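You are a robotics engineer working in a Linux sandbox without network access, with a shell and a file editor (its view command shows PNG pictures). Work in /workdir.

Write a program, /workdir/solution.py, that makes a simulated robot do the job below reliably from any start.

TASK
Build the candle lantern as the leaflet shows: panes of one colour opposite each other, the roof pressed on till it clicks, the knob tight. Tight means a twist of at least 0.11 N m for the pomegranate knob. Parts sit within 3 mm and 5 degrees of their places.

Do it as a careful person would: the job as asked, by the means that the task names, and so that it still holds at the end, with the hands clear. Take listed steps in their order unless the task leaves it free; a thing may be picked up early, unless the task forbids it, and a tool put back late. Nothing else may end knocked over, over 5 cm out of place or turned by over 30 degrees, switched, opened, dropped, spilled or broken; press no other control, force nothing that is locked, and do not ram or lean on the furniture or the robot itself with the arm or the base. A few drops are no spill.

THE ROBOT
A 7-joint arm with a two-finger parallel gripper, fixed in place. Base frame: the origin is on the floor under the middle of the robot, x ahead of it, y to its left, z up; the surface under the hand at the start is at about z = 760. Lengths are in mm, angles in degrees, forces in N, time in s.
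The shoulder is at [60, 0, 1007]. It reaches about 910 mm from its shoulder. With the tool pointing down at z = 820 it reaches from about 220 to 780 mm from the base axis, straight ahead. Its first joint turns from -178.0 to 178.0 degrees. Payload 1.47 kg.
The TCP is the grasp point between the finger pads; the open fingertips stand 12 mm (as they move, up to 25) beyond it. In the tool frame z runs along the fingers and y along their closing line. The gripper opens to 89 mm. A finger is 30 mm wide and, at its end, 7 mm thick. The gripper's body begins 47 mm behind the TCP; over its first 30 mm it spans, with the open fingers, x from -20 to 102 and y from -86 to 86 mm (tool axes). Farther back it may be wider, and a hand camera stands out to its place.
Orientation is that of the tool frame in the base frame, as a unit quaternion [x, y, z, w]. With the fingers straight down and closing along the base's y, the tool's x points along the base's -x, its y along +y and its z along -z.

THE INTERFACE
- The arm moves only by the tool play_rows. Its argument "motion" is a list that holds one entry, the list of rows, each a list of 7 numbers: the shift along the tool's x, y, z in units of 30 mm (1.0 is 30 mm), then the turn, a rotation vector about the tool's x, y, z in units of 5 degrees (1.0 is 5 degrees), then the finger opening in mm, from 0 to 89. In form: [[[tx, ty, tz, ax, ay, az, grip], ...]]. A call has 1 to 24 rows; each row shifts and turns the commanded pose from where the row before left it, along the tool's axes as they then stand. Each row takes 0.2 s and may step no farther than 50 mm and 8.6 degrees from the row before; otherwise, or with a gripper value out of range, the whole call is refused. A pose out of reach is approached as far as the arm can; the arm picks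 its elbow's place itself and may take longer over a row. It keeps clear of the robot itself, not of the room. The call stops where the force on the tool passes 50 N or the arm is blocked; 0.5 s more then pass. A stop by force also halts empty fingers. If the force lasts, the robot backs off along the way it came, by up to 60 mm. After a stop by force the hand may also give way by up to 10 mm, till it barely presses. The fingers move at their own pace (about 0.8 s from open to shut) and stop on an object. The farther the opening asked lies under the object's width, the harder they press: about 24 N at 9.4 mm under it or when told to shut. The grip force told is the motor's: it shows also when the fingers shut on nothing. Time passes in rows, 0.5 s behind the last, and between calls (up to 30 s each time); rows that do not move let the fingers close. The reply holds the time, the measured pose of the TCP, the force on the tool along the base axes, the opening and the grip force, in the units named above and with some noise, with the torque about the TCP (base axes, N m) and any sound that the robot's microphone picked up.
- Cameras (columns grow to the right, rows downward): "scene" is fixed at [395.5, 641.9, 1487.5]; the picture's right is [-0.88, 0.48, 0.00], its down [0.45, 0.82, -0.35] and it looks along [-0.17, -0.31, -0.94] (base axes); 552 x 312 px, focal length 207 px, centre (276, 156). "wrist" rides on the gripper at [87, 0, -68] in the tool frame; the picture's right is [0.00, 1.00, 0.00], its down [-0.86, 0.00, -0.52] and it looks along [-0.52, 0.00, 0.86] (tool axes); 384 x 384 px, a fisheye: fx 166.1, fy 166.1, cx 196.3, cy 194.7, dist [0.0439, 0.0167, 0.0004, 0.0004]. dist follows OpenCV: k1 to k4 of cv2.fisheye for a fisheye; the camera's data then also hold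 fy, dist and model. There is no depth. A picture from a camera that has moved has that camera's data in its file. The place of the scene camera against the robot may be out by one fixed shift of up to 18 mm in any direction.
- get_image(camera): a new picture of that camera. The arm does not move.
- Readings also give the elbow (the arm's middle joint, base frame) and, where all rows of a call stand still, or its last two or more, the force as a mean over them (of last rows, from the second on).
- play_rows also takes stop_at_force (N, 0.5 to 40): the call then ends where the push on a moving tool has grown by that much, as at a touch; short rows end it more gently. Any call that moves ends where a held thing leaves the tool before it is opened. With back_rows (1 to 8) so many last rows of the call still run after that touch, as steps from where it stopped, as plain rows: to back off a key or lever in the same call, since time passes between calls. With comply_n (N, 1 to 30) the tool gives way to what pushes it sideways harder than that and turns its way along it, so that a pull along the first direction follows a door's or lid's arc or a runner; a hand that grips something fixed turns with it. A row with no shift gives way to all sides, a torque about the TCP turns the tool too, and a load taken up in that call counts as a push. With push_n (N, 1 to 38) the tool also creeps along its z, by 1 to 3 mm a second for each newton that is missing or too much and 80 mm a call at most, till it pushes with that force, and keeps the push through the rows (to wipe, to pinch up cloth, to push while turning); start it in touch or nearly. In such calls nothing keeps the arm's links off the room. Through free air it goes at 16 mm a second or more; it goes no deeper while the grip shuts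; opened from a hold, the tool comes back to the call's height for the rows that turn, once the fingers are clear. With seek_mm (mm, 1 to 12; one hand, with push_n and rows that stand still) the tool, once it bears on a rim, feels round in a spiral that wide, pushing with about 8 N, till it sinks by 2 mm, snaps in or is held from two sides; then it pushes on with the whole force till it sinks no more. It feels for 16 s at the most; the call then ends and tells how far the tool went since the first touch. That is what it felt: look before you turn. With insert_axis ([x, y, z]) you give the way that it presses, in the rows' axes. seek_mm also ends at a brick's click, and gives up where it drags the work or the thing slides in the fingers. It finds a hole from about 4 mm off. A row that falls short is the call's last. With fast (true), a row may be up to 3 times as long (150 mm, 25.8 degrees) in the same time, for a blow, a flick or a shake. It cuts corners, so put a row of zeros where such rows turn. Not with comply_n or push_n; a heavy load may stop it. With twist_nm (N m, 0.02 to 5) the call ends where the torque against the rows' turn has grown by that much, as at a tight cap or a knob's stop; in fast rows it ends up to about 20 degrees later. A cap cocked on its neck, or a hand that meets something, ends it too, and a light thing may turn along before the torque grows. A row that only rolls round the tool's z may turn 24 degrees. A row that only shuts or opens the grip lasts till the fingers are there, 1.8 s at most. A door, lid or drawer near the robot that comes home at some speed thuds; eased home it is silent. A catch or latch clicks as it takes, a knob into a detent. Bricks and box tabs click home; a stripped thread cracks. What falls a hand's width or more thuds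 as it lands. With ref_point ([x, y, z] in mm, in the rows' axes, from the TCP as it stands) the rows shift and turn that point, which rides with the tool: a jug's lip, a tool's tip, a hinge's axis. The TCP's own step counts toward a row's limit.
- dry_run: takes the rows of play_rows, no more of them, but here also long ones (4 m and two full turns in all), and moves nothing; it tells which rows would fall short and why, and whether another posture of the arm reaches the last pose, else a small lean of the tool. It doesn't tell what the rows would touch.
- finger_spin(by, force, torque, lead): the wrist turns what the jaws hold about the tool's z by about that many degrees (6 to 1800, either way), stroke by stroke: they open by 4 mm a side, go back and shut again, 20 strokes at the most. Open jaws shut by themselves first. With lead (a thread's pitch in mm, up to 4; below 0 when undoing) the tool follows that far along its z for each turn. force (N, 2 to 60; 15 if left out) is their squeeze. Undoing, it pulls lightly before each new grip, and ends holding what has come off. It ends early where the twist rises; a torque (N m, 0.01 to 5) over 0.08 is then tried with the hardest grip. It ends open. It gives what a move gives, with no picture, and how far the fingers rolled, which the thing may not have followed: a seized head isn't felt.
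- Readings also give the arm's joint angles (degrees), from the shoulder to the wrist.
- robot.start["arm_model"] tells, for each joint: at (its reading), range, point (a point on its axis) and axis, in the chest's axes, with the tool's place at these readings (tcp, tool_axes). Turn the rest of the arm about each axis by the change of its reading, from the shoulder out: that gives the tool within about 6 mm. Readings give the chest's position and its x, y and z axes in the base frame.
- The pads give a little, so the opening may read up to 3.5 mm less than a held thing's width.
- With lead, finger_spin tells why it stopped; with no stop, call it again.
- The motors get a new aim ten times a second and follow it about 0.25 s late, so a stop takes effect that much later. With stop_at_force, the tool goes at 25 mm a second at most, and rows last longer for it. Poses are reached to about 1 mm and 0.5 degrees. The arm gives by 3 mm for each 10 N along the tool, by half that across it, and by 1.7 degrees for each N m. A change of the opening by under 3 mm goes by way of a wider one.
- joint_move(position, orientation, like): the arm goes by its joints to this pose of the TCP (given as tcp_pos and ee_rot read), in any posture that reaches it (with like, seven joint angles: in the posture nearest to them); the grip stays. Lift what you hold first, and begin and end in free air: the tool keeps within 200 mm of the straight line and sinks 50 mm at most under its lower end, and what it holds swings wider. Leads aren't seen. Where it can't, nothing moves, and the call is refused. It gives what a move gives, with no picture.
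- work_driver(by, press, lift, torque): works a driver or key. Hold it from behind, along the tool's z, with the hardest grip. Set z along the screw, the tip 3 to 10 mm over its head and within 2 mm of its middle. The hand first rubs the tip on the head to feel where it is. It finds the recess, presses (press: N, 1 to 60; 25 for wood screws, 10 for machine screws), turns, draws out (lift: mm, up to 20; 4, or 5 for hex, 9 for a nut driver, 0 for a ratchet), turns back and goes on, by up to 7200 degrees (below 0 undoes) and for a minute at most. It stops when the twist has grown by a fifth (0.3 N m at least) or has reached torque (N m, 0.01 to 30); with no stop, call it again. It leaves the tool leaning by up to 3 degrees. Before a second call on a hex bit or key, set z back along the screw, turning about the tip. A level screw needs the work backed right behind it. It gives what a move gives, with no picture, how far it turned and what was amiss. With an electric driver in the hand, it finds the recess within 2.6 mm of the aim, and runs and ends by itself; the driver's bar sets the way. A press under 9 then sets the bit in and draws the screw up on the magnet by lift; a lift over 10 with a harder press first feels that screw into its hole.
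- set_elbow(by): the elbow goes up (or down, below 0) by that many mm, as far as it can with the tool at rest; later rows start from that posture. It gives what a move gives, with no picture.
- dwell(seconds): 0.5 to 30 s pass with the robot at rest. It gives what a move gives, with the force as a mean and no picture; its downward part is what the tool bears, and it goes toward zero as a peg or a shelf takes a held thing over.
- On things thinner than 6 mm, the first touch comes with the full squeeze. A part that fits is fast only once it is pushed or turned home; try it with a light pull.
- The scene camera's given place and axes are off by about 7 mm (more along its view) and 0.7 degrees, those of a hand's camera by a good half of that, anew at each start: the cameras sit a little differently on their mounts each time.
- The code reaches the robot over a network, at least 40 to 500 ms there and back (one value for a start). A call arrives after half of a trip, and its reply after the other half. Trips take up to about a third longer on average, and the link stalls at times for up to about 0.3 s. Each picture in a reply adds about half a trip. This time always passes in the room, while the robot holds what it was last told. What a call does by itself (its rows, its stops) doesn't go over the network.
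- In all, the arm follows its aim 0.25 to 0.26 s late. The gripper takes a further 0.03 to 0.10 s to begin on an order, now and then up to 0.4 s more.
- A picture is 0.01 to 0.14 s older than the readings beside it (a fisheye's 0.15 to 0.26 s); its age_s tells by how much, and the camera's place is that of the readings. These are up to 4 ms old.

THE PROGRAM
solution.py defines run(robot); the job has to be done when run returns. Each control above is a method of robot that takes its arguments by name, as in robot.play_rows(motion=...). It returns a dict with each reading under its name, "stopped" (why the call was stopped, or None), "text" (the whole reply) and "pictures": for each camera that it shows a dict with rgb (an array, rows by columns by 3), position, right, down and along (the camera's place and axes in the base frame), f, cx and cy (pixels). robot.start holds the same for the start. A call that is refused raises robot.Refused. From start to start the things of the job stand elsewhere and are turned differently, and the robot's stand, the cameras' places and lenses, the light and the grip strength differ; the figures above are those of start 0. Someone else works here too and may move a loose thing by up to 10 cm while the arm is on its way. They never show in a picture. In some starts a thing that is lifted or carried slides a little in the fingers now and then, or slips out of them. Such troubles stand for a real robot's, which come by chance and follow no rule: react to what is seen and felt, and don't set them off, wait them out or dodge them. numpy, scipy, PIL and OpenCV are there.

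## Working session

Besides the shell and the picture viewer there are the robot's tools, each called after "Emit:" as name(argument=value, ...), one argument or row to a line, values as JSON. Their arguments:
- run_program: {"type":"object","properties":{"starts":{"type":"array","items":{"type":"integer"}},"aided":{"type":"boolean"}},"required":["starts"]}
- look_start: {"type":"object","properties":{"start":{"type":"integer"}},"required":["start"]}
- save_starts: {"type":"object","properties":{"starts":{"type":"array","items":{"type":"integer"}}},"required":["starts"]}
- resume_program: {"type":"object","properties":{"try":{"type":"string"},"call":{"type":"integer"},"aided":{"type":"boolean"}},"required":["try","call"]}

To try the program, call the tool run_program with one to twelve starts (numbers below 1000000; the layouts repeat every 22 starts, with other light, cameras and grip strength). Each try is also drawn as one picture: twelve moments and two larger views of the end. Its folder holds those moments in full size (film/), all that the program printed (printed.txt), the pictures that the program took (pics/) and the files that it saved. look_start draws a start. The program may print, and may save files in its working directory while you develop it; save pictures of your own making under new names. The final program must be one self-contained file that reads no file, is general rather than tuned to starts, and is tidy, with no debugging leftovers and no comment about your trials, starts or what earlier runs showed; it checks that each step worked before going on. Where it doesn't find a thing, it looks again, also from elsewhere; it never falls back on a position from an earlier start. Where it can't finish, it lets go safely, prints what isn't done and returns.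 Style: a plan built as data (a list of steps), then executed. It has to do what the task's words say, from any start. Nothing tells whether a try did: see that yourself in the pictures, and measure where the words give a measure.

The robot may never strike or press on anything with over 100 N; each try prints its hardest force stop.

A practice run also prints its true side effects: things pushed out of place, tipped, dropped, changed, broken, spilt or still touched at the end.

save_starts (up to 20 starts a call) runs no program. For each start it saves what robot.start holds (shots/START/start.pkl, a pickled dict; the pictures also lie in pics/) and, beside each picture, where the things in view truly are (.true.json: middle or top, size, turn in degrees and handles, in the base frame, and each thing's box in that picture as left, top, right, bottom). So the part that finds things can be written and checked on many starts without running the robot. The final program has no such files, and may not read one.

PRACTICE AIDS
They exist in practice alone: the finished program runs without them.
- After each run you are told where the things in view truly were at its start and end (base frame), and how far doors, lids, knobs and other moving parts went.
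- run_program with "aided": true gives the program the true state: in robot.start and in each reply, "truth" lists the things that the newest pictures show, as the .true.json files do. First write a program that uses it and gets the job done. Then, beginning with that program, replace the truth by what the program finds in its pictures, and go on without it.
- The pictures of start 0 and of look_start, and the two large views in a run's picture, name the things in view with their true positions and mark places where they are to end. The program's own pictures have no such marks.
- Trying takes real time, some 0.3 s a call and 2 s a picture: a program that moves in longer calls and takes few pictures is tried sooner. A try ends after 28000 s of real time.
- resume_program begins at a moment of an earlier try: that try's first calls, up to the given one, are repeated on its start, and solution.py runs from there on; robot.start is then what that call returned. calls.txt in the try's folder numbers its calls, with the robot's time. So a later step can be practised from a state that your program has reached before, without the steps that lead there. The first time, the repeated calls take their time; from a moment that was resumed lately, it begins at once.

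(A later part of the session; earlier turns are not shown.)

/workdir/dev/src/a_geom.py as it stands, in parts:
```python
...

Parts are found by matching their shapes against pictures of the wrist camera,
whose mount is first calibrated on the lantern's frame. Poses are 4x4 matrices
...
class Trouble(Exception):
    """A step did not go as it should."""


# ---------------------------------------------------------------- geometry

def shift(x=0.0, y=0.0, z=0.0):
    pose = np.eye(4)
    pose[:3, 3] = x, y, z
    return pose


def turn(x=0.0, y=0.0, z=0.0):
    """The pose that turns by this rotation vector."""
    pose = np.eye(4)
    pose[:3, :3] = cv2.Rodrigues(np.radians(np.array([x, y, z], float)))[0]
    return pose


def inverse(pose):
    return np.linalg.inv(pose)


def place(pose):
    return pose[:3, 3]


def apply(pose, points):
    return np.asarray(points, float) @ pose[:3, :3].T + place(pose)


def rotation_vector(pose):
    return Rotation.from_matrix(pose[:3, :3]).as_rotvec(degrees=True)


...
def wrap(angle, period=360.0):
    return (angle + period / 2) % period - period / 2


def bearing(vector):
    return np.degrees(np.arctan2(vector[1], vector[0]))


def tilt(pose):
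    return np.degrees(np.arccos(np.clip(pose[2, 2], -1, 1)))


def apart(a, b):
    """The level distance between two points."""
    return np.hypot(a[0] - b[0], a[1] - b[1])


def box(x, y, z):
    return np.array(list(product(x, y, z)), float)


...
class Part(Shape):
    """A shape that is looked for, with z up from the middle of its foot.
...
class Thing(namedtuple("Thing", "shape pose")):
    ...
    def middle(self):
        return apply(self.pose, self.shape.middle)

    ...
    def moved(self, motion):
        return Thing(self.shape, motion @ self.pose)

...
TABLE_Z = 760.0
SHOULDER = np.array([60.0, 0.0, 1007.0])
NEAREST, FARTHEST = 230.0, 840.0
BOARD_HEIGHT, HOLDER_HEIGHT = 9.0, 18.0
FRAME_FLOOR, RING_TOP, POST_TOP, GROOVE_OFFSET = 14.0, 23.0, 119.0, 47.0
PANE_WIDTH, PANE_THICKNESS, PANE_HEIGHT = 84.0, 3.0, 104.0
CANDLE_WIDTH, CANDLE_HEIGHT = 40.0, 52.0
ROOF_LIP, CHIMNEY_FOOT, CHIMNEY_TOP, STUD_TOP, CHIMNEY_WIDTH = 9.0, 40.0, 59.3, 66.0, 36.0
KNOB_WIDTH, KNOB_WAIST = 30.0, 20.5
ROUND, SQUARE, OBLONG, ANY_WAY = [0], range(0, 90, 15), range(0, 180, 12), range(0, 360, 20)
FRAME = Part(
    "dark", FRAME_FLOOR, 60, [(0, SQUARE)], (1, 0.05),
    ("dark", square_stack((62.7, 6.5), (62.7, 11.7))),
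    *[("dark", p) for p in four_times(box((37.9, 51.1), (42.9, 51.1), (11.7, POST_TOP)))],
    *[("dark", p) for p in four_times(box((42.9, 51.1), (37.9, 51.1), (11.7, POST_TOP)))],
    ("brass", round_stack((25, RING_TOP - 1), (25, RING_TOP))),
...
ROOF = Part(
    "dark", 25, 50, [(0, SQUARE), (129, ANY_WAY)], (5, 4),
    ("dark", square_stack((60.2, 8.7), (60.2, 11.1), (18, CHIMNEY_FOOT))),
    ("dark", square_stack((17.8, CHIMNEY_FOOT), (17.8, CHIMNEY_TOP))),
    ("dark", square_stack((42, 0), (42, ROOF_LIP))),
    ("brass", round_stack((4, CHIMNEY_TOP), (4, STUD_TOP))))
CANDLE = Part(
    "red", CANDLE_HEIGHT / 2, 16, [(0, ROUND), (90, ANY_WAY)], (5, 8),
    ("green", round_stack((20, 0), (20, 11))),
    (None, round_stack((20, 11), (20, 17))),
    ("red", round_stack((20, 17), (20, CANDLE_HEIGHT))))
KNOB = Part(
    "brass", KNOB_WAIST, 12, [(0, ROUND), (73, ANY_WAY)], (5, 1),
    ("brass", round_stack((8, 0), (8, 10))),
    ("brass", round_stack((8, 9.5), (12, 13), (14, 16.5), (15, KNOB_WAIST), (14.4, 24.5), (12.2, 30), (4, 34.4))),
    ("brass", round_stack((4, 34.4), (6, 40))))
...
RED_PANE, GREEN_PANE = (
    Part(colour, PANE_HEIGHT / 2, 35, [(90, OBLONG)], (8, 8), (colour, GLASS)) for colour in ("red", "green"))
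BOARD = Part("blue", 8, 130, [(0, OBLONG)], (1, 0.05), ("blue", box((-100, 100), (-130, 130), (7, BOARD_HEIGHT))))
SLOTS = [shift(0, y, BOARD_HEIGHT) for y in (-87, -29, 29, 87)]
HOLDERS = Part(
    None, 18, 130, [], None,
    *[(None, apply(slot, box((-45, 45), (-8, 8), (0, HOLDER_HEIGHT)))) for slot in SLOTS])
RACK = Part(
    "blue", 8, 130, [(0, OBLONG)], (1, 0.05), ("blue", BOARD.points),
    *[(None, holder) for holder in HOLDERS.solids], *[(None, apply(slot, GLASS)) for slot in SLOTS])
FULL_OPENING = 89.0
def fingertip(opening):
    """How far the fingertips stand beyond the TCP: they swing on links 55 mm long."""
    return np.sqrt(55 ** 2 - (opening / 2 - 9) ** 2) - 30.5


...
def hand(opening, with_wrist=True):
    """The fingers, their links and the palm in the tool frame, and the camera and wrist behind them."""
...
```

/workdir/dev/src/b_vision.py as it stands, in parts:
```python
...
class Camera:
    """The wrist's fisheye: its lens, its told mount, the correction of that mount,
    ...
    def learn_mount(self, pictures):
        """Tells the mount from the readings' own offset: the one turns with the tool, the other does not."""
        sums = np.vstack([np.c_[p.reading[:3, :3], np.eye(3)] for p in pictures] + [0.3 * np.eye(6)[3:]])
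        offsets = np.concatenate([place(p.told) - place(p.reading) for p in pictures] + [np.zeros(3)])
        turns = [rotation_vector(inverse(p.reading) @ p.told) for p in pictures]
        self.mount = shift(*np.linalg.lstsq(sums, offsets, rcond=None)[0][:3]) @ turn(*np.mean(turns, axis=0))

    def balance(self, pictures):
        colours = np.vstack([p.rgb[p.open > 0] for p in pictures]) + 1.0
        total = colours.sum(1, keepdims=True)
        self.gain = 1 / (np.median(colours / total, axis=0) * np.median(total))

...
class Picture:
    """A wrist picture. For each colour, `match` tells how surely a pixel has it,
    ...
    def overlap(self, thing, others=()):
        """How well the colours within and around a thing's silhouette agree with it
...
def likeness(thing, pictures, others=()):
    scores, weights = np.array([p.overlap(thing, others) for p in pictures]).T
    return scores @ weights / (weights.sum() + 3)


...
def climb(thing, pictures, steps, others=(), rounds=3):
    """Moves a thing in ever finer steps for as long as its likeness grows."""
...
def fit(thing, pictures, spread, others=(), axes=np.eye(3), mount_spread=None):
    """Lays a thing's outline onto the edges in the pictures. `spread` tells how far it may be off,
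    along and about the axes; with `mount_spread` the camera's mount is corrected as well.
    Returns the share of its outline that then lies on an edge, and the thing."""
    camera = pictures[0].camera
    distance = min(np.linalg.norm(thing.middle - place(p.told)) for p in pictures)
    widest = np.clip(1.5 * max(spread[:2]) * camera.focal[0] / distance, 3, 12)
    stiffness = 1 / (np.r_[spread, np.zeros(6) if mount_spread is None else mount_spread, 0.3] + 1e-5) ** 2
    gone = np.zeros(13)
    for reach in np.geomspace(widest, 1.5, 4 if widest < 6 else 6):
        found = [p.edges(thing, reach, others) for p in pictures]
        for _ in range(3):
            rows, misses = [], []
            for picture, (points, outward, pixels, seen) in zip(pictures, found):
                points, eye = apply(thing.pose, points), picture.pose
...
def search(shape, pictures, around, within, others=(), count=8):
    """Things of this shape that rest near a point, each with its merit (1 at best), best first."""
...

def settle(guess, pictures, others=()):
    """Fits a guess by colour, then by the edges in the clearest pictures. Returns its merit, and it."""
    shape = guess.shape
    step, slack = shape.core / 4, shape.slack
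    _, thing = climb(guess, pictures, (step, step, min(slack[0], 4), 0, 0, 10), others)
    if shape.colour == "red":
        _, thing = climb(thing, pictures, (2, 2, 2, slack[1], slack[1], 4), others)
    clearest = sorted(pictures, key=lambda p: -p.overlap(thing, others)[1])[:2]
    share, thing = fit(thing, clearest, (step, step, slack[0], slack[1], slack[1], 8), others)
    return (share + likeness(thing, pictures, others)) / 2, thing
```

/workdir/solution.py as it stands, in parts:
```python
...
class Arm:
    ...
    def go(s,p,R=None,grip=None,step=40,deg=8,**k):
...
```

```bash
cd /workdir; cat > dev/src/c_arm.py <<'E'


# --------------------------------------------------------------------- arm

DOWN = turn(x=180)
FULL_STRETCH, FULL_ROLL = 640.0, 150.0


def stretch(tool):
    """How far the arm has to stretch, from shoulder to wrist, for this pose of the tool."""
    wrist = apply(tool, (0, 0, -247)) - SHOULDER
    along = wrist @ tool[:3, 2]
    return np.hypot(along, np.sqrt(max(wrist @ wrist - along ** 2, 0)) - 76)


def tool_pose(radius, azimuth, height, roll=0.0, lean_aside=0.0, lean_out=0.0):
    """The tool in polar terms round the shoulder. With no roll its camera is on the far side."""
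    return (shift(*SHOULDER[:2], height) @ turn(z=azimuth) @ shift(radius)
            @ turn(lean_aside, -lean_out) @ turn(z=roll) @ DOWN)


def posture(tool):
    """The inverse of tool_pose."""
    azimuth = bearing(place(tool) - SHOULDER)
    local = turn(z=-azimuth) @ tool
    lean = np.array([local[1, 2], local[0, 2]])
    lean *= (180 - tilt(local)) / (np.linalg.norm(lean) + 1e-9)
    roll = bearing((turn(-lean[0], lean[1]) @ local)[:3, 0])
    return np.array([apart(place(tool), SHOULDER), azimuth, tool[2, 3], roll, *lean])


def within_reach(terms):
    """The pose for these polar terms, leaning outward as far as it takes to reach it."""
    terms = np.array(terms, float)
    while stretch(tool_pose(*terms)) > FULL_STRETCH + 2 and terms[5] < 60:
        terms[5] += 1
    return tool_pose(*terms)


def between(start, goal, step, degrees=7.0):
    """Evenly spaced poses on the straight way from one pose to another."""
    way, spin = place(goal) - place(start), rotation_vector(inverse(start) @ goal)
    count = int(max(np.linalg.norm(way) / step, np.linalg.norm(spin) / degrees)) + 1
    return [shift(*share * way) @ start @ turn(*share * spin) for share in np.arange(1, count + 1) / count]


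class Arm:
    """Moves the tool to poses in the base frame, and notices when a held thing is lost."""

    def __init__(self, robot):
        self.robot = robot
        self.bias = np.zeros(3)
        self.held_width = None
        self.sounds = []
        self.note(robot.start)
        self.opening = min(self.width, FULL_OPENING)
        self.aim = self.pose

    @property
    def pose(self):
        return shift(*self.bias) @ self.reading

    def note(self, reply):
        self.reading = shift(*reply["tcp_pos"])
        self.reading[:3, :3] = Rotation.from_quat(reply["ee_rot"]).as_matrix()
        self.width, self.roll = reply["gripper_width"], -reply["joint angles"][6]
        if reply.get("heard"):
            self.sounds.append(str(reply["heard"]))
        if self.held_width and self.width < self.held_width - min(8, self.held_width / 2):
            self.held_width, self.aim = None, self.pose
            raise Slipped("the part slipped out of the fingers")
        return reply

    def agree_with(self, picture):
        """Takes the tool to be where the camera says, so that seeing and moving share one frame."""
        change = place(picture.tool) - place(self.pose)
        self.bias, self.aim = self.bias + change, shift(*change) @ self.aim

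    def rows(self, poses):
        steps = [inverse(a) @ b for a, b in zip([self.aim, *poses], poses)]
        return [np.r_[place(step) / 30, rotation_vector(step) / 5, self.opening].tolist() for step in steps]

    def can_follow(self, poses):
        return "fall short" not in self.robot.dry_run(motion=[self.rows(poses)])["text"]

    def play(self, poses, **options):
        """Plays one row for each pose. Returns why the tool was stopped, if it was."""
        for first in range(0, len(poses), 24):
            batch = poses[first:first + 24]
            reply = self.note(self.robot.play_rows(motion=[self.rows(batch)], **options))
            if reply["stopped"] or "push_n" in options or "out of reach" in reply["text"]:
                self.aim = self.pose
                if "out of reach" in reply["text"]:
                    raise Trouble("the arm could not reach that far")
                return reply["stopped"]
            self.aim = batch[-1]
        return None

    def move(self, *waypoints, step=35.0, rest=0):
        """Moves through free air, and then rests for so many rows."""
        poses = [pose for a, b in zip((self.aim, *waypoints), waypoints) for pose in between(a, b, step)]
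        if self.play(poses + [poses[-1]] * rest):
            raise Trouble("the hand met something on its way")
        miss = place(self.pose) - place(self.aim)
        self.aim = shift(*0.5 * miss) @ self.aim @ turn(*0.5 * rotation_vector(inverse(self.aim) @ self.pose))

    def steady(self, goal, tolerance):
        """Moves to a pose, and corrects until the tool is there."""
        for _ in range(6):
            self.move(goal, step=20, rest=2)
            askew = np.linalg.norm(rotation_vector(inverse(goal) @ self.pose))
            if apart(place(goal), place(self.pose)) < tolerance and askew < 0.6 * tolerance:
                break

    def feel(self, goal, force, step=4.0):
        """Moves slowly toward a pose. Returns whether a touch ended the move."""
        return bool(self.play(between(self.aim, goal, step, degrees=2), stop_at_force=force))

    def press(self, force, rows=8):
        self.play([self.aim] * rows, push_n=force)

    def open(self, opening):
        self.held_width, self.opening = None, opening
        self.play([self.aim])

    def grip(self, width):
        """Shuts the fingers on something of this width."""
        self.open(0.0)
        if abs(self.width - width) > min(4.5, 0.6 * width):
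            raise Trouble(f"the fingers closed to {self.width:.0f} mm instead of {width:.0f} mm")
        self.held_width = self.width

    def spin(self, torque, lead):
        """Screws on what the fingers hold. Returns whether the twist rose to the torque."""
        self.held_width = None
        reply = self.note(self.robot.finger_spin(by=1800, force=15, torque=torque, lead=lead))
        self.aim, self.opening = self.pose, self.width
        return "twist" in (reply["stopped"] or "")
E
cat > dev/src/d_plan.py <<'E'


# ------------------------------------------------------------------- grips

APPROACH = 45.0
Grip = namedtuple("Grip", "cost pose width opening")


def grip_at(height, depth, width, opening, slant=0.0, aside=0.0, along=0.0, across=0.0, cost=0.0):
    """A grip in a part's frame. The fingers close along its y axis, turned by `across`, round the point
    (`along`, 0, `height`). They slant from its z axis, and their tips reach `depth` beyond that point."""
    pose = shift(along, 0, height) @ turn(z=across) @ turn(y=slant) @ DOWN @ shift(aside, 0, depth - fingertip(width))
    return Grip(cost, pose, width, opening)


def approach(tool, distance):
    """The tool drawn back from a grip: as nearly upward as the gap between its fingers allows."""
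    up = np.array([0, 0, 1]) - tool[2, 1] * tool[:3, 1]
    near = min(distance, APPROACH)
    return shift(z=distance - near) @ shift(*near * up / np.linalg.norm(up)) @ tool


def strain(tool):
    """What it costs the arm to hold the tool so, and to lift it a little."""
    lean = 180 - tilt(tool)
    if lean > 66 or max(stretch(tool), stretch(shift(z=30) @ tool)) > FULL_STRETCH:
        return np.inf
    roll = posture(tool)[3]
    return (roll / 100) ** 2 + (lean / 30) ** 2 if abs(roll) < FULL_ROLL else np.inf


class Room:
    """The free space between the things on the table."""

    def __init__(self, things, boards):
        self.things, self.boards = (
            np.vstack([np.zeros((0, 3))] + [apply(t.pose, t.shape.skin) for t in group]) for group in (things, boards))

    def crowding(self, tool, opening):
        """What it costs that the hand passes close to things on its way down to this pose."""
        shapes = hand(opening), hand(max(opening - 24, 0))
        things, boards = (p[apart(p.T, place(tool)) < 230] for p in (self.things, self.boards))
        for body in (Thing(shape, tool) for shape in shapes):
            if min(body.points[:, 2].min() - TABLE_Z, body.gap(boards)) < 1.5:
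                return np.inf
        gap = np.inf
        for distance in (0, 15, 30, 45, 70, 100, 130):
            gap = min(gap, Thing(shapes[0], approach(tool, distance)).gap(things))
            if gap < 1:
                return np.inf
        return (max(12 - gap, 0) / 5) ** 2

    def easiest(self, poses, grip, opening, limit):
        """Of a part's poses, the one at which a grip costs least (and under the limit), with that cost."""
        best = None
        for cost, i in sorted((strain(pose @ grip.pose), i) for i, pose in enumerate(poses)):
            if cost >= limit:
                break
            cost += self.crowding(poses[i] @ grip.pose, opening)
            if cost < limit:
                limit, best = cost, poses[i]
        return (np.inf if best is None else limit), best

    def transfers(self, sources, goals, grips):
        """Ways to take a part from one of its poses to one of the goals, as (source, grip, goal), best first."""
        ways, limit = [], 30.0
        for grip in sorted(grips, key=lambda g: g.cost):
            taking, source = self.easiest(sources, grip, grip.opening, limit - grip.cost)
            if source is not None:
                leaving, goal = self.easiest(goals, grip, parting(grip), limit - grip.cost - taking)
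                if goal is not None:
                    ways.append((grip.cost + taking + leaving, source, grip, goal))
                    limit = min(limit, ways[-1][0] + 1)
        return [way[1:] for way in sorted(ways, key=lambda way: way[0])]


def parting(grip):
    """The opening that lets a part go."""
    return min(grip.width + 12, FULL_OPENING)


def alike(pose, turns):
    """The poses that a part has when it is turned about its own axis; a round one starts with y level."""
    if len(turns) > 4 and tilt(pose) > 30:
        pose = pose @ turn(z=bearing(pose[2, :2]))
    return [pose @ turn(z=angle) for angle in turns]
E
cat > dev/src/e_job.py <<'E'


# ---------------------------------------------------------------- the plan

# Each step sets a `part` on its `seat` on a `base`. The seat's `mouth` lies that much higher. The
# part looks alike at its `turns` about its axis, and the fingers fit its seat at the `seat_turns`.
# `grips` bring it there, `regrips` stand it up first, and `nudges` are tried if it catches.
Step = namedtuple("Step", "name part base seat mouth turns seat_turns grips regrips nudges")

ANY_TURN, QUARTERS, HALVES = range(0, 360, 15), range(0, 360, 90), (0, 180)
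RING_OF_NUDGES = [(0, 0)] + [apply(turn(z=a), (r, 0, 0))[:2] for r in (1.5, 3) for a in (0, 180, 90, 270)]
PANE_NUDGES = [(0, 0), (1.1, 0), (-1.1, 0), (0, 0), (2.2, 0), (-2.2, 0), (0, 2.5), (0, -2.5)]
SLANTS = range(-90, 91, 5)

PANE_GRIPS = [
    grip_at(PANE_HEIGHT - 14 + higher, 20, PANE_THICKNESS, 26, slant, along=along,
            cost=(along / 15) ** 2 + higher / 4)
    for slant in range(-50, 51, 5) for along in (0, -10, 10, -20, 20) for higher in (0, 6)]
PANE_REGRIPS = [
    grip_at(PANE_HEIGHT - 30, 10, PANE_WIDTH, FULL_OPENING, slant, across=90) for slant in range(-50, 51, 10)]


def pane_step(name, part, side):
    seat = turn(z=side) @ shift(0, GROOVE_OFFSET, FRAME_FLOOR)
    return Step(name, part, "frame", seat, POST_TOP - FRAME_FLOOR, HALVES, HALVES, PANE_GRIPS, PANE_REGRIPS, PANE_NUDGES)


PLAN = [
    Step("candle", CANDLE, "frame", shift(z=FRAME_FLOOR), RING_TOP - FRAME_FLOOR, ANY_TURN, QUARTERS,
         [grip_at(CANDLE_HEIGHT, depth, CANDLE_WIDTH, opening, cost=(34 - depth) / 8 + (64 - opening) / 8)
          for depth in (34, 22) for opening in (64, 52)],
         [grip_at(30, depth, CANDLE_WIDTH, 60, slant, cost=(14 - depth) / 4)
          for slant in SLANTS for depth in (14, 10, 7)],
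         RING_OF_NUDGES),
    pane_step("first red pane", RED_PANE, 0),
    pane_step("second red pane", RED_PANE, 180),
    pane_step("first green pane", GREEN_PANE, 90),
    pane_step("second green pane", GREEN_PANE, 270),
    Step("roof", ROOF, "frame", shift(z=POST_TOP - ROOF_LIP), ROOF_LIP, QUARTERS, QUARTERS,
         [grip_at(CHIMNEY_FOOT, -1.5, CHIMNEY_WIDTH, 56)], [], RING_OF_NUDGES),
    Step("knob", KNOB, "roof", shift(z=CHIMNEY_TOP), STUD_TOP - CHIMNEY_TOP, ANY_TURN, ANY_TURN,
         [grip_at(KNOB_WAIST, depth, KNOB_WIDTH, opening, cost=(16 - depth) / 3 + (52 - opening) / 8)
          for depth in (16, 8) for opening in (52, 42)],
         [grip_at(KNOB_WAIST, depth, KNOB_WIDTH, 50, slant, aside, cost=(11 - depth) / 2 + abs(aside) / 8)
          for slant in SLANTS for depth in (11, 8, 6) for aside in (0, -4, 4)],
         [(0, 0)]),
]

ATTEMPTS = 8
KNOB_TORQUE, KNOB_LEAD = 0.2, 1.0
LIKELY, SURE = 0.35, 0.6
LOWEST_FLIGHT = TABLE_Z + 130
SURVEYS = [(430, (-22, 14, 50, 86)), (520, (-40, -4, 32, 68, 104))]


# ------------------------------------------------------------- the builder

class Builder:
    """Keeps track of where things are, and carries out the steps."""

    def __init__(self, robot):
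        self.robot = robot
        self.arm = Arm(robot)
        self.camera = Camera(robot.start["pictures"]["wrist"], self.arm.reading)
        self.things = {}
        self.boards = {}
        self.built = ["frame"]
        self.held = None
        self.taken_from = None
        self.lost_at = {}
        self.fastened = set()

    def others(self, name, around=None):
        """The known things apart from this one; with a point, only those near it."""
        return [thing for key, thing in self.things.items()
                if key != name and (around is None or apart(thing.middle, around) < 260)]

    def seat(self, step):
        return self.things[step.base].pose @ step.seat

    # ---- moving about

    def flight_height(self, way, opening):
        """The lowest height at which the hand and its load clear everything along these polar terms."""
        tools = [within_reach(terms) for terms in way]
        tops = [thing.points[:, 2].max() for thing in self.things.values()
                if min(apart(thing.middle, place(tool)) for tool in tools) < 220]
        level = max([LOWEST_FLIGHT] + [top + (28 if self.held else 14) for top in tops])
        body = np.vstack([hand(round(opening)).points] + ([self.held.points] if self.held else []))
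        return level - min((body @ tool[2, :3]).min() for tool in tools)

    def travel(self, goal, opening=None):
        """Goes up, over and down to a pose."""
        arm = self.arm
        start, end = posture(arm.aim), posture(goal)
        start[3] = arm.roll + wrap(start[3] - arm.roll)
        narrowest = arm.width if opening is None else min(arm.width, opening)
        height = self.flight_height(np.linspace(start, end, 12), narrowest)
        rise, fall = start.copy(), end.copy()
        rise[2], fall[2] = max(start[2], height), max(end[2], height)
        for a, b in ((start, rise), (rise, fall), (fall, end)):
            if a is rise and opening is not None:
                arm.opening = opening
            size = np.linalg.norm((b - a) * (1, np.radians(b[0]), 1, 5, 5, 5))
            if size > 2 or a is rise:
                step = 25.0 if self.held else 35.0
                arm.move(*map(within_reach, np.linspace(a, b, int(size / step * 1.2) + 2)[1:]), step=step)

    # ---- looking

    def look(self):
        """A picture, taken once the arm has come to rest."""
        arm = self.arm
        arm.note(self.robot.dwell(seconds=0.5))
        data = self.robot.get_image(camera="wrist")["pictures"]["wrist"]
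        picture = Picture(self.camera, data, arm.reading, arm.width)
        arm.agree_with(picture)
        return picture

    def look_from(self, views):
        """Pictures from these poses of the empty hand, each drawn in until the arm reaches it."""
        if abs(posture(views[-1]) - posture(self.arm.pose))[[1, 3]].sum() < abs(
                posture(views[0]) - posture(self.arm.pose))[[1, 3]].sum():
            views = views[::-1]
        pictures = []
        for terms in map(posture, views):
            terms[0] = max(terms[0], NEAREST + 20)
            terms[2] = max(terms[2], self.flight_height([terms], FULL_OPENING) + 1)
            while stretch(tool_pose(*terms)) > FULL_STRETCH:
                terms[0] -= 5
            self.travel(tool_pose(*terms), FULL_OPENING)
            pictures.append(self.look())
        return pictures

    def survey(self, radius, azimuths):
        return self.look_from([tool_pose(radius, azimuth, TABLE_Z + 340, lean_out=20) for azimuth in azimuths])

    def look_over(self, point, height):
        radius, azimuth = posture(shift(*point))[:2]
        return self.look_from([tool_pose(radius, azimuth, height, roll) for roll in (-60, 60)])

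    def look_closely(self, thing):
        """Two pictures from just above a thing. A standing pane is seen from both its faces."""
        if thing.shape not in (RED_PANE, GREEN_PANE) or tilt(thing.pose) > 30:
            return self.look_over(thing.middle, LOWEST_FLIGHT)
        over = shift(*thing.middle[:2], LOWEST_FLIGHT) @ turn(z=bearing(thing.pose[:3, 0]))
        tool = min((over @ turn(z=a) @ DOWN for a in HALVES), key=lambda pose: abs(posture(pose)[3]))
        return self.look_from([tool @ shift(-self.camera.mount[0, 3], side) for side in (-80, 80)])

    def calibrate(self, frame, survey):
        """Looks at the frame from several sides, and fits both its pose and the camera's mount."""
        over = shift(*frame.middle[:2], TABLE_Z) @ turn(z=bearing(frame.pose[:3, 0]))
        over = min((over @ turn(z=a) for a in QUARTERS), key=lambda pose: abs(posture(pose @ DOWN)[3]))
        pictures = self.look_from([
            over @ shift(z=height) @ turn(z=roll) @ DOWN @ shift(-back) @ turn(y=lean)
            for height, roll, back, lean in ((145, -90, 60, 0), (250, 0, 0, 0), (170, 0, 0, 20), (145, 90, 20, 0))])
        self.camera.learn_mount(survey + pictures)
        self.camera.correction = np.eye(4)
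        _, frame = climb(Thing(FRAME, over), pictures, (16, 16, 0, 0, 0, 8), rounds=4)
        return fit(frame, pictures, (10, 10, 0.4, 0.05, 0.05, 5), mount_spread=(4, 4, 4, 0.5, 0.5, 0.5))

    def find_frame(self):
        """Finds the frame, and notes where the other things seem to be."""
        for radius, azimuths in SURVEYS + SURVEYS[:1]:
            survey = self.survey(radius, azimuths)
            self.camera.balance(survey)
            for _, guess in distinct(search(FRAME, survey, SHOULDER, FARTHEST))[:2]:
                _, guess = search(FRAME, self.look_over(guess.middle, TABLE_Z + 250), guess.middle, 130, count=3)[0]
                share, frame = self.calibrate(guess, survey)
                if share > SURE:
                    self.things["frame"] = frame
                    self.take_stock(survey)
                    return
        raise Trouble("the frame is nowhere to be seen")

    def take_stock(self, pictures):
        """Notes the likeliest place of the rack, of each part and of the spare board."""
        self.find_rack(pictures)
        for step in PLAN:
            matches = self.matches(step, pictures, SHOULDER, FARTHEST)
            if matches:
                self.things[step.name] = matches[0][1]
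        for merit, board in search(BOARD, pictures, SHOULDER, FARTHEST, self.others(None)):
            if merit > SURE and all(apart(board.middle, known.middle) > 190 for known in self.boards.values()):
                self.boards["spare"] = board

    def find_rack(self, pictures):
        """Notes the rack, if the pictures show a board with panes in its slots."""
        def filling(rack):
            return sum(max(likeness(Thing(pane, rack.pose @ slot), pictures) for pane in (RED_PANE, GREEN_PANE))
                       for slot in SLOTS)

        racks = [rack for merit, rack in search(RACK, pictures, SHOULDER, FARTHEST) if merit > LIKELY]
        rack = max(racks, key=filling, default=None)
        if rack and filling(rack) > 0.3:
            self.things["rack"], self.boards["rack"] = Thing(HOLDERS, rack.pose), Thing(BOARD, rack.pose)

    def matches(self, step, pictures, around, within):
        """What the pictures show near a point that may be this step's part, with its merit, best first."""
        part, others = step.part, self.others(step.name, None if within > 300 else around)
        panes = part in (RED_PANE, GREEN_PANE)
        found = search(part, pictures, around, within, others, count=8 if within > 300 else 3)
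        if step.base in self.built and apart(place(self.seat(step)), around) < within + 30:
            for lift in (0, step.mouth) if step.mouth < 20 else (0,):
                found.append(settle(Thing(part, shift(z=lift) @ self.seat(step)), pictures, others, nimble=False))
        if panes and "rack" in self.things:
            for slot in SLOTS:
                guess = Thing(part, self.things["rack"].pose @ slot)
                if apart(guess.middle, around) < within and likeness(guess, pictures, others) > 0.05:
                    merit, pane = settle_upright(guess, pictures, others)
                    found.append((merit + 0.2 - apart(pane.middle, SHOULDER if within > 300 else around) / 5e3, pane))
        taken = [thing.middle for thing in others if thing.shape is part or thing.shape.colour == part.colour == "dark"]
        return distinct([(merit, thing) for merit, thing in found
                         if merit > LIKELY and all(np.linalg.norm(thing.middle - m) > 40 for m in taken)])

    def whereabouts(self, step):
        """Places to look for a part: where it was last, and then what ever wider searches turn up."""
        known = self.things.pop(step.name, None)
        if known:
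            yield known
        last = known.middle if known else self.lost_at.get(step.name)
        for sweep in ([None] if last is not None else []) + SURVEYS:
            self.things.pop(step.name, None)
            pictures = self.survey(*sweep) if sweep else self.look_over(last, TABLE_Z + 290)
            if step.part in (RED_PANE, GREEN_PANE):
                self.find_rack(pictures)
            around = (SHOULDER, FARTHEST) if sweep else (last, 300)
            yield from (thing for _, thing in self.matches(step, pictures, *around)[:2])

    def locate(self, step):
        """The part as seen from close by."""
        for guess in self.whereabouts(step):
            for _ in range(2):
                self.things[step.name] = guess
                pictures = self.look_closely(guess)
                self.follow_lantern(pictures)
                matches = self.matches(step, pictures, guess.middle, 130)
                if not matches or matches[0][0] < SURE:
                    break
                thing = matches[0][1]
                if apart(thing.middle, guess.middle) < 30:
                    self.things[step.name] = thing
                    return thing
                guess = thing
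        self.things.pop(step.name, None)
        raise Missing(f"the {step.name} is nowhere to be seen")

    def follow_lantern(self, pictures, load=()):
        """Updates the pose of what is built, if the pictures show it from close by. Returns whether they do."""
        name = "roof" if "roof" in self.built else "frame"
        old = self.things[name]
        if min(apart(old.middle, place(p.told)) for p in pictures) > 150:
            return False
        others = self.others(name, old.middle) + list(load)
        spread = (3, 3, 0.2, 0.02, 0.02, 2)
        share, new = fit(old, pictures, spread, others)
        if share < 0.45:
            return False
        self.shift_lantern(new.pose @ inverse(old.pose))
        return True

    def shift_lantern(self, motion):
        for name in self.built:
            self.things[name] = self.things[name].moved(motion)

    def find_lantern_again(self):
        """Looks for what is built round its last place, in case it has been moved."""
        old = self.things["frame"]
        pictures = self.look_over(old.middle, TABLE_Z + 290)
        placed = [self.things[name].moved(inverse(old.pose)) for name in self.built]
        whole = Part("dark", FRAME_FLOOR, 60, [(0, OBLONG)], FRAME.slack, *[
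            (colour, apply(thing.pose, solid))
            for thing in placed for colour, solid in zip(thing.shape.colours, thing.shape.solids)])
        found = search(whole, pictures, old.middle, 160, count=4)
        if not found or found[0][0] < LIKELY:
            raise Missing("the lantern is no longer to be seen")
        self.shift_lantern(found[0][1].pose @ inverse(old.pose))
        self.follow_lantern(self.look_over(self.things["frame"].middle, LOWEST_FLIGHT))

    # ---- handling

    def choose(self, step, thing, goals, grips):
        """The best way to bring a thing to one of the goals that the arm can follow, or None."""
        room = Room(self.others(step.name), self.boards.values())
        for source, grip, goal in room.transfers(alike(thing.pose, step.turns), goals, grips)[:6]:
            stations = [posture(pose) for pose in (self.arm.aim, source @ grip.pose, goal @ grip.pose)]
            way = [within_reach(terms) for a, b in zip(stations, stations[1:]) for terms in np.linspace(a, b, 8)[1:]]
            if self.arm.can_follow(way):
                return source, grip, goal
        return None

    def take(self, step, source, grip):
        arm, tool = self.arm, source @ grip.pose
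        above = within_reach(posture(approach(tool, APPROACH)))
        self.travel(above, grip.opening)
        arm.steady(above, 0.4 if grip.opening - grip.width < 8 else 0.9)
        arm.feel(approach(tool, 30), 6)
        arm.feel(tool, 6)
        miss = inverse(arm.pose) @ tool
        if np.linalg.norm(place(miss)) > 5:
            raise Trouble(f"the fingers met something above the {step.name}")
        arm.grip(grip.width)
        miss = inverse(arm.pose) @ tool
        slip = shift(miss[0, 3], 0, miss[2, 3]) @ turn(y=rotation_vector(miss)[1])
        self.held, self.taken_from = Thing(step.part, slip @ inverse(grip.pose)), (source, grip)
        del self.things[step.name]
        arm.move(within_reach(posture(shift(z=28) @ arm.aim)), step=8)

    def check_hold(self, picture):
        """Measures how far the held part has slid. A pane shows only its edge, so it is left to touch."""
        if self.held.shape in (RED_PANE, GREEN_PANE):
            return
        tool = picture.tool
        thing, others = self.held.moved(tool), self.others(None, place(tool))
        _, thing = climb(thing, [picture], (0, 0, 4, 0, 0, 0), others)
        share, thing = fit(thing, [picture], (1, 0.3, 4, 0.3, 1.5, 0.5), others, axes=tool[:3, :3])
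        if share > 0.4:
            self.held = thing.moved(inverse(tool))

    def tool_for(self, pose):
        """The pose of the tool that has the held part at this pose."""
        return pose @ inverse(self.held.pose)

    def release(self, step, pose, grip):
        self.arm.open(parting(grip))
        self.things[step.name], self.held = Thing(step.part, pose), None
        self.arm.move(within_reach(posture(approach(self.arm.aim, 40))), step=10)

    def set_down(self, step, goal, grip):
        """Lowers the held part until it stands, and lets it go."""
        self.travel(within_reach(posture(shift(z=40) @ self.tool_for(goal))))
        self.check_hold(self.look())
        tool = self.tool_for(goal)
        self.arm.steady(shift(z=26) @ tool, 0.6)
        self.arm.feel(shift(z=-6) @ tool, 2.5, step=1.5)
        self.release(step, goal, grip)

    def free_places(self, step, thing):
        """Upright poses where the part may be set down: an empty slot, or on a board."""
        others = self.others(step.name)
        if step.part in (RED_PANE, GREEN_PANE):
            places, space = [self.things["rack"].pose @ slot for slot in SLOTS if "rack" in self.things], 20
        else:
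            points = box(np.linspace(-60, 60, 4), np.linspace(-90, 90, 5), (BOARD_HEIGHT,))
            places, space = [board.pose @ shift(*point) for board in self.boards.values() for point in points], 45
            places = places or [shift(*thing.middle[:2], thing.points[:, 2].min())]
        return [pose for pose in places if apart(place(pose), SHOULDER) < 660 and all(
            other.gap([apply(pose, (0, 0, z)) for z in heights]) > space
            for other in others for heights in [(10, 50) if space > 20 else (50,)])]

    def rearrange(self, step, thing):
        """Stands a part up where it can be gripped for its seat; if it lies too tightly for that, lays it clear."""
        places = self.free_places(step, thing)
        turns = step.turns if step.turns is HALVES else range(0, 360, 30)
        way = self.choose(step, thing, [pose @ turn(z=a) for pose in places for a in turns], step.regrips)
        if way is None and tilt(thing.pose) > 30:
            room = Room(self.others(step.name), self.boards.values())
            lying = thing.moved(shift(*-thing.middle[:2], -thing.points[:, 2].min())).pose
            goals = [pose @ turn(z=a) @ lying for pose in places for a in turns]
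            goals.sort(key=lambda goal: -Thing(step.part, goal @ shift(z=80)).gap(room.things))
            goals = [pose for goal in goals[:10] for pose in alike(goal, step.turns)[::len(step.turns) // 2]]
            way = self.choose(step, thing, goals, step.regrips)
        if way is None:
            raise Trouble(f"there is no way to grip the {step.name} as it lies")
        source, grip, goal = way
        self.take(step, source, grip)
        self.set_down(step, goal, grip)

    def insert(self, step, goal):
        """Lowers the held part into its seat. Where it catches on the mouth, it tries a little to the side."""
        arm = self.arm
        start = step.mouth + (26 if step.part in (RED_PANE, GREEN_PANE) else 6)
        for nudge in step.nudges:
            tool = self.tool_for(goal @ shift(*nudge))
            arm.steady(shift(z=start) @ tool, 0.45)
            arm.feel(shift(z=step.mouth - 8) @ tool, 3, step=1.5)
            height = arm.pose[2, 3] - tool[2, 3]
            if height < step.mouth - 3 or step.part is KNOB:
                break
            start = height + 4
            arm.move(shift(z=4) @ arm.aim)
        else:
            raise Trouble(f"the {step.name} does not go into its seat")
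        if step.part is KNOB or step.part is ROOF:
            return
        if step.mouth > 20:
            arm.feel(shift(z=20) @ tool, 8)
        if arm.pose[2, 3] - tool[2, 3] > 40 or not arm.feel(shift(z=-5) @ tool, 4, step=2):
            raise Trouble(f"the {step.name} did not come to rest in its seat")

    def mount(self, step, source, grip, goal):
        """Takes a part to its seat and fastens it there."""
        on_base = inverse(self.things[step.base].pose) @ goal
        self.take(step, source, grip)
        view = posture(self.tool_for(goal) @ shift(-2.2 * step.part.core))
        view[2] = self.flight_height([view], grip.width) + 1
        self.travel(within_reach(view))
        picture = self.look()
        self.check_hold(picture)
        if not self.follow_lantern([picture], [self.held.moved(picture.tool)]):
            self.put_back(step)
            self.find_lantern_again()
            return
        goal = self.things[step.base].pose @ on_base
        self.travel(shift(z=step.mouth + 28) @ self.tool_for(goal))
        self.insert(step, goal)
        if step.part is ROOF:
            self.click_home(step)
        if step.part is KNOB:
            self.screw_tight(step, goal, grip)
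        self.release(step, goal, grip)

    def click_home(self, step):
        for force in (10, 18):
            self.arm.press(force)
            if self.clicked():
                self.fastened.add(step.name)
                break
        self.arm.press(2, rows=4)

    def clicked(self):
        """Whether the last sound of the roof's catch was that of it taking."""
        sounds = [s for s in self.arm.sounds if any(word in s for word in ("snap", "click", "pop"))]
        return bool(sounds) and not sounds[-1].rstrip("'] ").endswith("pop")

    def screw_tight(self, step, goal, grip):
        """Turns the held knob down its stud until the twist rises."""
        arm, home = self.arm, self.tool_for(goal)
        arm.press(3, rows=4)
        self.things[step.name], self.held = Thing(KNOB, shift(z=step.mouth) @ goal), None
        for _ in range(8):
            if arm.spin(KNOB_TORQUE, KNOB_LEAD):
                self.fastened.add(step.name)
                return
            arm.steady(shift(z=max(arm.pose[2, 3] - home[2, 3], 0)) @ home, 0.6)
            arm.grip(grip.width)
        raise Trouble("the knob turns but does not get tight")

    def put_back(self, step):
        source, grip = self.taken_from
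        self.set_down(step, source, grip)

    def let_go(self, step):
        """Frees the hand after some trouble: what it holds goes back to where it came from."""
        if self.held and self.arm.held_width:
            try:
                self.put_back(step)
            except Trouble as trouble:
                print(f"{step.name}: {trouble}")
        if self.held:
            self.lost_at[step.name] = place(self.arm.pose)
            self.held = None
        self.arm.open(min(self.arm.width + 12, FULL_OPENING))

    def is_seated(self, step, thing):
        offset = inverse(self.seat(step)) @ thing.pose
        return apart(place(offset), (0, 0)) < 2.5 and abs(offset[2, 3]) < 3 and tilt(offset) < 4

    def advance(self, step):
        """Looks at a part and does the next thing that it needs. Returns whether it needed nothing."""
        thing = self.locate(step)
        if self.is_seated(step, thing) and (step.part not in (ROOF, KNOB) or step.name in self.fastened):
            self.built.append(step.name)
            return True
        goals = [self.seat(step) @ turn(z=angle) for angle in step.seat_turns]
        way = self.choose(step, thing, goals, step.grips) if tilt(thing.pose) < 30 else None
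        if way:
            self.mount(step, *way)
        else:
            self.rearrange(step, thing)
        return False

    def carry_out(self, step):
        for _ in range(ATTEMPTS):
            try:
                if self.advance(step):
                    return
            except Missing:
                raise
            except (Trouble, self.robot.Refused) as trouble:
                print(f"{step.name}: {trouble}")
                self.let_go(step)
        raise Trouble(f"the {step.name} could not be fitted")

    def withdraw(self):
        terms = posture(self.arm.aim)
        terms[2] = max(terms[2], TABLE_Z + 300)
        self.travel(within_reach(terms), FULL_OPENING)


def run(robot):
    builder = Builder(robot)
    to_do = list(PLAN)
    try:
        builder.find_frame()
        while to_do:
            builder.carry_out(to_do[0])
            print(f"{to_do.pop(0).name}: in place")
    except (Trouble, robot.Refused) as trouble:
        print(f"Stopped: {trouble}. Not done: {', '.join(step.name for step in to_do)}.")
    builder.withdraw()
E
python3 - <<'E'
s=open('/workdir/dev/src/a_geom.py').read()
s=s.replace('''    """A step did not go as it should."""
''','''    """A step did not go as it should."""


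class Missing(Trouble):
    """A thing was not found, wherever it was looked for."""
''')
open('/workdir/dev/src/a_geom.py','w').write(s)
s=open('/workdir/dev/src/c_arm.py').read().replace("raise Slipped","raise Trouble"); open('/workdir/dev/src/c_arm.py','w').write(s)
s=open('/workdir/dev/src/b_vision.py').read()
a=s.index('def settle(')
s=s[:a]+'''def settle(guess, pictures, others=(), nimble=True):
    """Fits a guess by colour (if it may be far off), then by the edges in the clearest pictures.
    Returns its merit, and it."""
    shape, thing = guess.shape, guess
    step, (rise, slant) = (shape.core / 4, shape.slack) if nimble else (2, (3, 2))
    if nimble:
        _, thing = climb(thing, pictures, (step, step, min(rise, 4), 0, 0, 10), others)
        if shape.colour != "dark" and slant > 1:
            _, thing = climb(thing, pictures, (2, 2, 2, slant, slant, 4), others)
    share, thing = fit(thing, clearest(thing, pictures), (step, step, rise, slant, slant, 8), others)
    return (share + likeness(thing, pictures, others)) / 2, thing


def settle_upright(guess, pictures, others):
    """Fits a pane that stands in a slot: it can shift and turn, and sway a little."""
    _, pane = climb(guess, pictures, (4, 4, 0, 0, 0, 3), others)
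    share, pane = fit(pane, clearest(pane, pictures), (4, 4, 0.5, 1.5, 0.1, 3), others, axes=pane.pose[:3, :3])
    return (share + likeness(pane, pictures, others)) / 2, pane


def clearest(thing, pictures):
    return sorted(pictures, key=lambda picture: -picture.overlap(thing)[1])[:2]


def distinct(found):
    """The best of these finds at each place, best first."""
    kept = []
    for merit, thing in sorted(found, key=lambda entry: -entry[0]):
        if all(apart(thing.middle, other.middle) > 30 for _, other in kept):
            kept.append((merit, thing))
    return kept
'''
s=s.replace("max(spread[:2])","max(spread[:3])")
open('/workdir/dev/src/b_vision.py','w').write(s)
E
cat > dev/wrap.py <<'E'


# ======== practice only: logging
import pickle, time, traceback
np.set_printoptions(precision=1, suppress=True, linewidth=200)
_LOG, _T, _now = [], {}, [0.0]
_NAMES = {id(FRAME): 'lantern frame', id(ROOF): 'lantern roof', id(CANDLE): 'lantern candle', id(KNOB): 'pomegranate knob', id(RED_PANE): 'red glass pane', id(GREEN_PANE): 'green glass pane'}
_H = {id(FRAME): 59.5, id(ROOF): 33, id(CANDLE): 26, id(KNOB): 20, id(RED_PANE): 52, id(GREEN_PANE): 52}
def _desc(t):
    if id(t.shape) not in _H: return f'{t.middle}'
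    c = apply(t.pose, (0, 0, _H[id(t.shape)])); out = f'{c} y{bearing(t.pose[:3,0]):.1f} t{tilt(t.pose):.1f}'
    tr = [x for x in _T.get('last', []) if x['name'] == _NAMES[id(t.shape)]]
    if tr:
        x = min(tr, key=lambda x: np.linalg.norm(c - x['centre'])); out += f" (err {c - x['centre']} y{x['yaw']:.0f} t{x['tilt']})"
    return out
def _say(*a): print(f'[{_now[0]:.0f}]', *a)
class _Robot:
    def __init__(s, r): s.r = r; s.start = r.start; s.Refused = r.Refused
    def __getattr__(s, n):
        def f(**k):
            d = getattr(s.r, n)(**k); _now[0] = d.get('time_s', _now[0])
            if n == 'get_image':
                t = d.get('truth') or []; _T['last'] = t['things'] if isinstance(t, dict) else t
            if d.get('heard'): _say('   heard', d['heard'], d.get('tcp_pos'))
            if n == 'finger_spin': _say('   spin', d['stopped'], d.get('fingers rolled'), d['tcp_pos'], d['gripper_width'], d['wrist_torque'])
            elif n == 'dry_run' and 'short' in d['text']: _say('   dry', d['text'][:150])
            elif d.get('stopped') and 'as much as was asked' not in d['stopped']: _say('   stopped', d['stopped'][:90], d.get('tcp_pos'), d.get('gripper_width'))
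            return d
        return f
def _hook(cls, name, after):
    old = getattr(cls, name)
    def new(self, *a, **k):
        r = old(self, *a, **k); after(self, r, *a, **k); return r
    setattr(cls, name, new)
def _keep(b, p):
    _LOG.append(dict(t=_now[0], told=p.told, reading=p.reading, rgb=p.rgb, w=b.arm.width, truth=_T.get('last'), corr=b.camera.correction, mount=b.camera.mount, gain=b.camera.gain,
                     things={k: v.pose for k, v in b.things.items()}, boards={k: v.pose for k, v in b.boards.items()}, built=list(b.built), held=b.held.pose if b.held else None))
_hook(Builder, 'look', _keep)
_hook(Builder, 'calibrate', lambda b, r, *a: _say(f'calib {r[0]:.2f}', _desc(r[1]), place(b.camera.correction), rotation_vector(b.camera.correction) * 10))
_hook(Builder, 'take_stock', lambda b, r, *a: _say('stock', {k: tuple(int(x) for x in v.middle[:2]) for k, v in b.things.items()}, list(b.boards)))
_hook(Builder, 'matches', lambda b, r, step, p, around, within: within < 800 and _say(f' #{len(_LOG)-1}', step.name, *[f'{m:.2f} {_desc(t)};' for m, t in r[:1]], [round(float(m), 2) for m, t in r[1:3]]))
_hook(Builder, 'choose', lambda b, r, *a: r is None and _say('  no way') or r and max(180 - tilt(r[0] @ r[1].pose), 180 - tilt(r[2] @ r[1].pose)) > 9 and _say('  way', posture(r[0] @ r[1].pose), posture(r[2] @ r[1].pose), place(r[1].pose), r[1].width))
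_ch = Builder.check_hold
def _check(b, p):
    h = b.held; _ch(b, p)
    if h is not b.held: _say(f' #{len(_LOG)-1} hold', place(b.held.pose) - place(h.pose), rotation_vector(b.held.pose @ inverse(h.pose)), _desc(b.held.moved(p.tool)).partition('(')[2])
    elif h.shape.core != 35: _say(f' #{len(_LOG)-1} hold NOT SEEN')
Builder.check_hold = _check
_fl = Builder.follow_lantern
def _follow(b, p, load=()):
    f = b.things['frame']; r = _fl(b, p, load); d = place(b.things['frame'].pose) - place(f.pose)
    if load and not r or np.linalg.norm(d) > 0.8: _say(f' #{len(_LOG)-1} lantern', r, d)
    return r
Builder.follow_lantern = _follow
_fe = Arm.feel
def _feel(a, goal, force, step=4.0):
    r = _fe(a, goal, force, step)
    if r: _say('   touch', place(a.pose) - place(goal), force)
    return r
Arm.feel = _feel
_run = run
def run(robot):
    t0 = time.process_time()
    try: _run(_Robot(robot))
    finally:
        pickle.dump(_LOG, open('log.pkl', 'wb')); _say('cpu', round(time.process_time() - t0))
E
cat > dev/build.sh <<'E'
#!/bin/bash
cd /workdir; cat dev/src/*.py > solution.py
[ "$1" = clean ] || cat dev/wrap.py >> solution.py
python3 -c "import solution" && python3 -m pyflakes solution.py 2>/dev/null | head; wc -l solution.py
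E
chmod +x dev/build.sh; dev/build.sh
```

```text
1340 solution.py
```

Emit:
run_program(
  starts=[0],
  aided=true,
)

```text
start 0: the program ran to its end; ended at 701 s after 304 calls; force stops 0; side effects: none; picture: runs/016_start0/film.png
truly, at the start (base frame, mm): lantern frame middle [372.0, 486.0, 819.0], turned -136.0 degrees; lantern candle middle [368.0, 326.0, 786.0], turned -156.0 degrees; red glass pane middle [103.0, 552.0, 821.0], turned -53.0 degrees; green glass pane middle [149.0, 587.0, 821.0], turned -53.0 degrees; red glass pane middle [242.0, 657.0, 821.0], turned -53.0 degrees; green glass pane middle [196.0, 622.0, 821.0], turned -53.0 degrees; lantern roof middle [571.0, 130.0, 802.0], turned -38.0 degrees; pomegranate knob middle [328.0, 256.0, 780.0], turned 146.0 degrees; glass pane board middle [173.0, 604.0, 773.0], turned -53.0 degrees
truly, at the end (base frame, mm): lantern frame middle [372.0, 486.0, 819.0], turned -136.0 degrees; lantern roof middle [372.0, 486.0, 903.0], turned -45.0 degrees; pomegranate knob middle [372.0, 486.0, 949.0], turned 63.0 degrees; glass pane board middle [172.0, 604.0, 773.0], turned -53.0 degrees; lantern leaflet middle [714.0, 502.0, 893.0], turned -45.0 degrees; lantern roof board middle [542.0, 243.0, 764.0], turned -41.0 degrees; silicone spatula middle [496.0, 843.0, 854.0], turned 118.0 degrees; glass measuring jug middle [514.0, 827.0, 809.0], turned -87.0 degrees
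9), 'first green pane': (194, 622), 'second green pane': (149, 584), 'roof': (571, 130), 'knob': (327, 255)} ['rack', 'spare']
[104]  #11 candle 0.80 [367.5 325.2 785. ] y12.3 t0.6 (err [-0.5 -0.8 -1. ] y-156 t0); []
[125]  #12 hold [-0.9  0.2  0.2] [-0.1 -0.3 -0. ] err [-1.3 -1.3 -1. ] y-154 t0)
[137]    touch [-0.4 -0.3  3.9] 3
[139]    touch [-0.5 -0.5  4.4] 4
[155]  #14 candle 0.92 [371.9 486.4 799.5] y8.4 t0.4 (err [-0.1 -0.6 -0.5] y-154 t0); []
candle: in place
[164]  #16 first red pane 1.05 [241.3 656.1 820.9] y127.2 t0.1 (err [-0.7 -0.9 -0.1] y-53 t0); [0.39]
[204]    touch [ 0.2 -0.   5.4] 4
[216]  #19 first red pane 0.75 [339.  519.4 826. ] y44.6 t0.2 (err [-0.   0.4 -0. ] y-136 t0); []
first red pane: in place
[226]  #21 second red pane 1.06 [102.3 551.8 821. ] y127.2 t0.3 (err [-0.7 -0.2  0. ] y-53 t0); [0.43]
[272]    touch [-0.6 -0.7  5. ] 4
[284]  #24 second red pane 0.77 [404.8 452.8 825.9] y-135.4 t0.1 (err [-0.2 -0.2 -0.1] y-135 t0); [0.47]
second red pane: in place
[295]  #26 first green pane 1.06 [194.8 621.5 820.7] y127.5 t0.3 (err [-1.2 -0.5 -0.3] y-53 t0); []
[341]    touch [ 0.1 -0.   5.7] 4
[352]  #29 first green pane 0.83 [337.6 452.8 826. ] y134.9 t0.2 (err [-1.4 -0.2 -0. ] y-45 t0); [0.58]
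first green pane: in place
[362]  #31 second green pane 1.02 [148.5 586.5 820.9] y127.4 t0.2 (err [-0.5 -0.5 -0.1] y-53 t0); []
[404]    touch [0.5 0.1 5.7] 4
[417]  #34 second green pane 0.81 [404.9 519.4 825.8] y-45.3 t0.2 (err [-1.1  0.4 -0.2] y-45 t0); [0.71]
second green pane: in place
[431]  #36 roof 0.85 [570.7 129.8 800.7] y-38.1 t0.3 (err [-0.3 -0.2 -1.3] y-38 t0); []
[457]  #37 hold [-0.3 -0.1 -0.9] [ 0.4  0.  -0.1] err [-0.8 -0.1 -0.2] y-45 t0)
[471]    heard snap [371.2, 485.6, 934.4]
[487]  #39 roof 0.87 [371.3 485.9 902.9] y44.3 t0.1 (err [-0.7 -0.1 -0.1] y-46 t0); [0.81]
roof: in place
[504]  #41 knob 0.87 [327.3 255.9 779.9] y15.2 t0.2 (err [-0.7 -0.1 -0.1] y146 t0); []
[527]  #42 hold [ 0.9  0.1 -1.4] [ 0.   0.3 -0. ] err [0.4 0.7 1.7] y160 t0)
[539]    touch [0.5 0.7 9.5] 3
[566]    heard pop [371.3, 485.9, 964.3]
[566]    spin it has come off its thread and is still held 340.0 [371.3, 485.9, 964.3] 29.5 [0.01, 0.01, 0.01]
[632]    spin None 1060.0 [372.2, 486.0, 960.0] 44.3 [-0.05, 0.01, -0.03]
[682]    spin the twist at the wrist rose to the torque asked for 478.0 [372.8, 486.0, 958.8] 44.2 [-0.03, -0.02, 0.01]
[698]  #44 knob 0.81 [371.3 486.  949.4] y44.9 t0.7 (err [-0.7  0.   0.4] y63 t0); []
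knob: in place
[701] cpu 94
```

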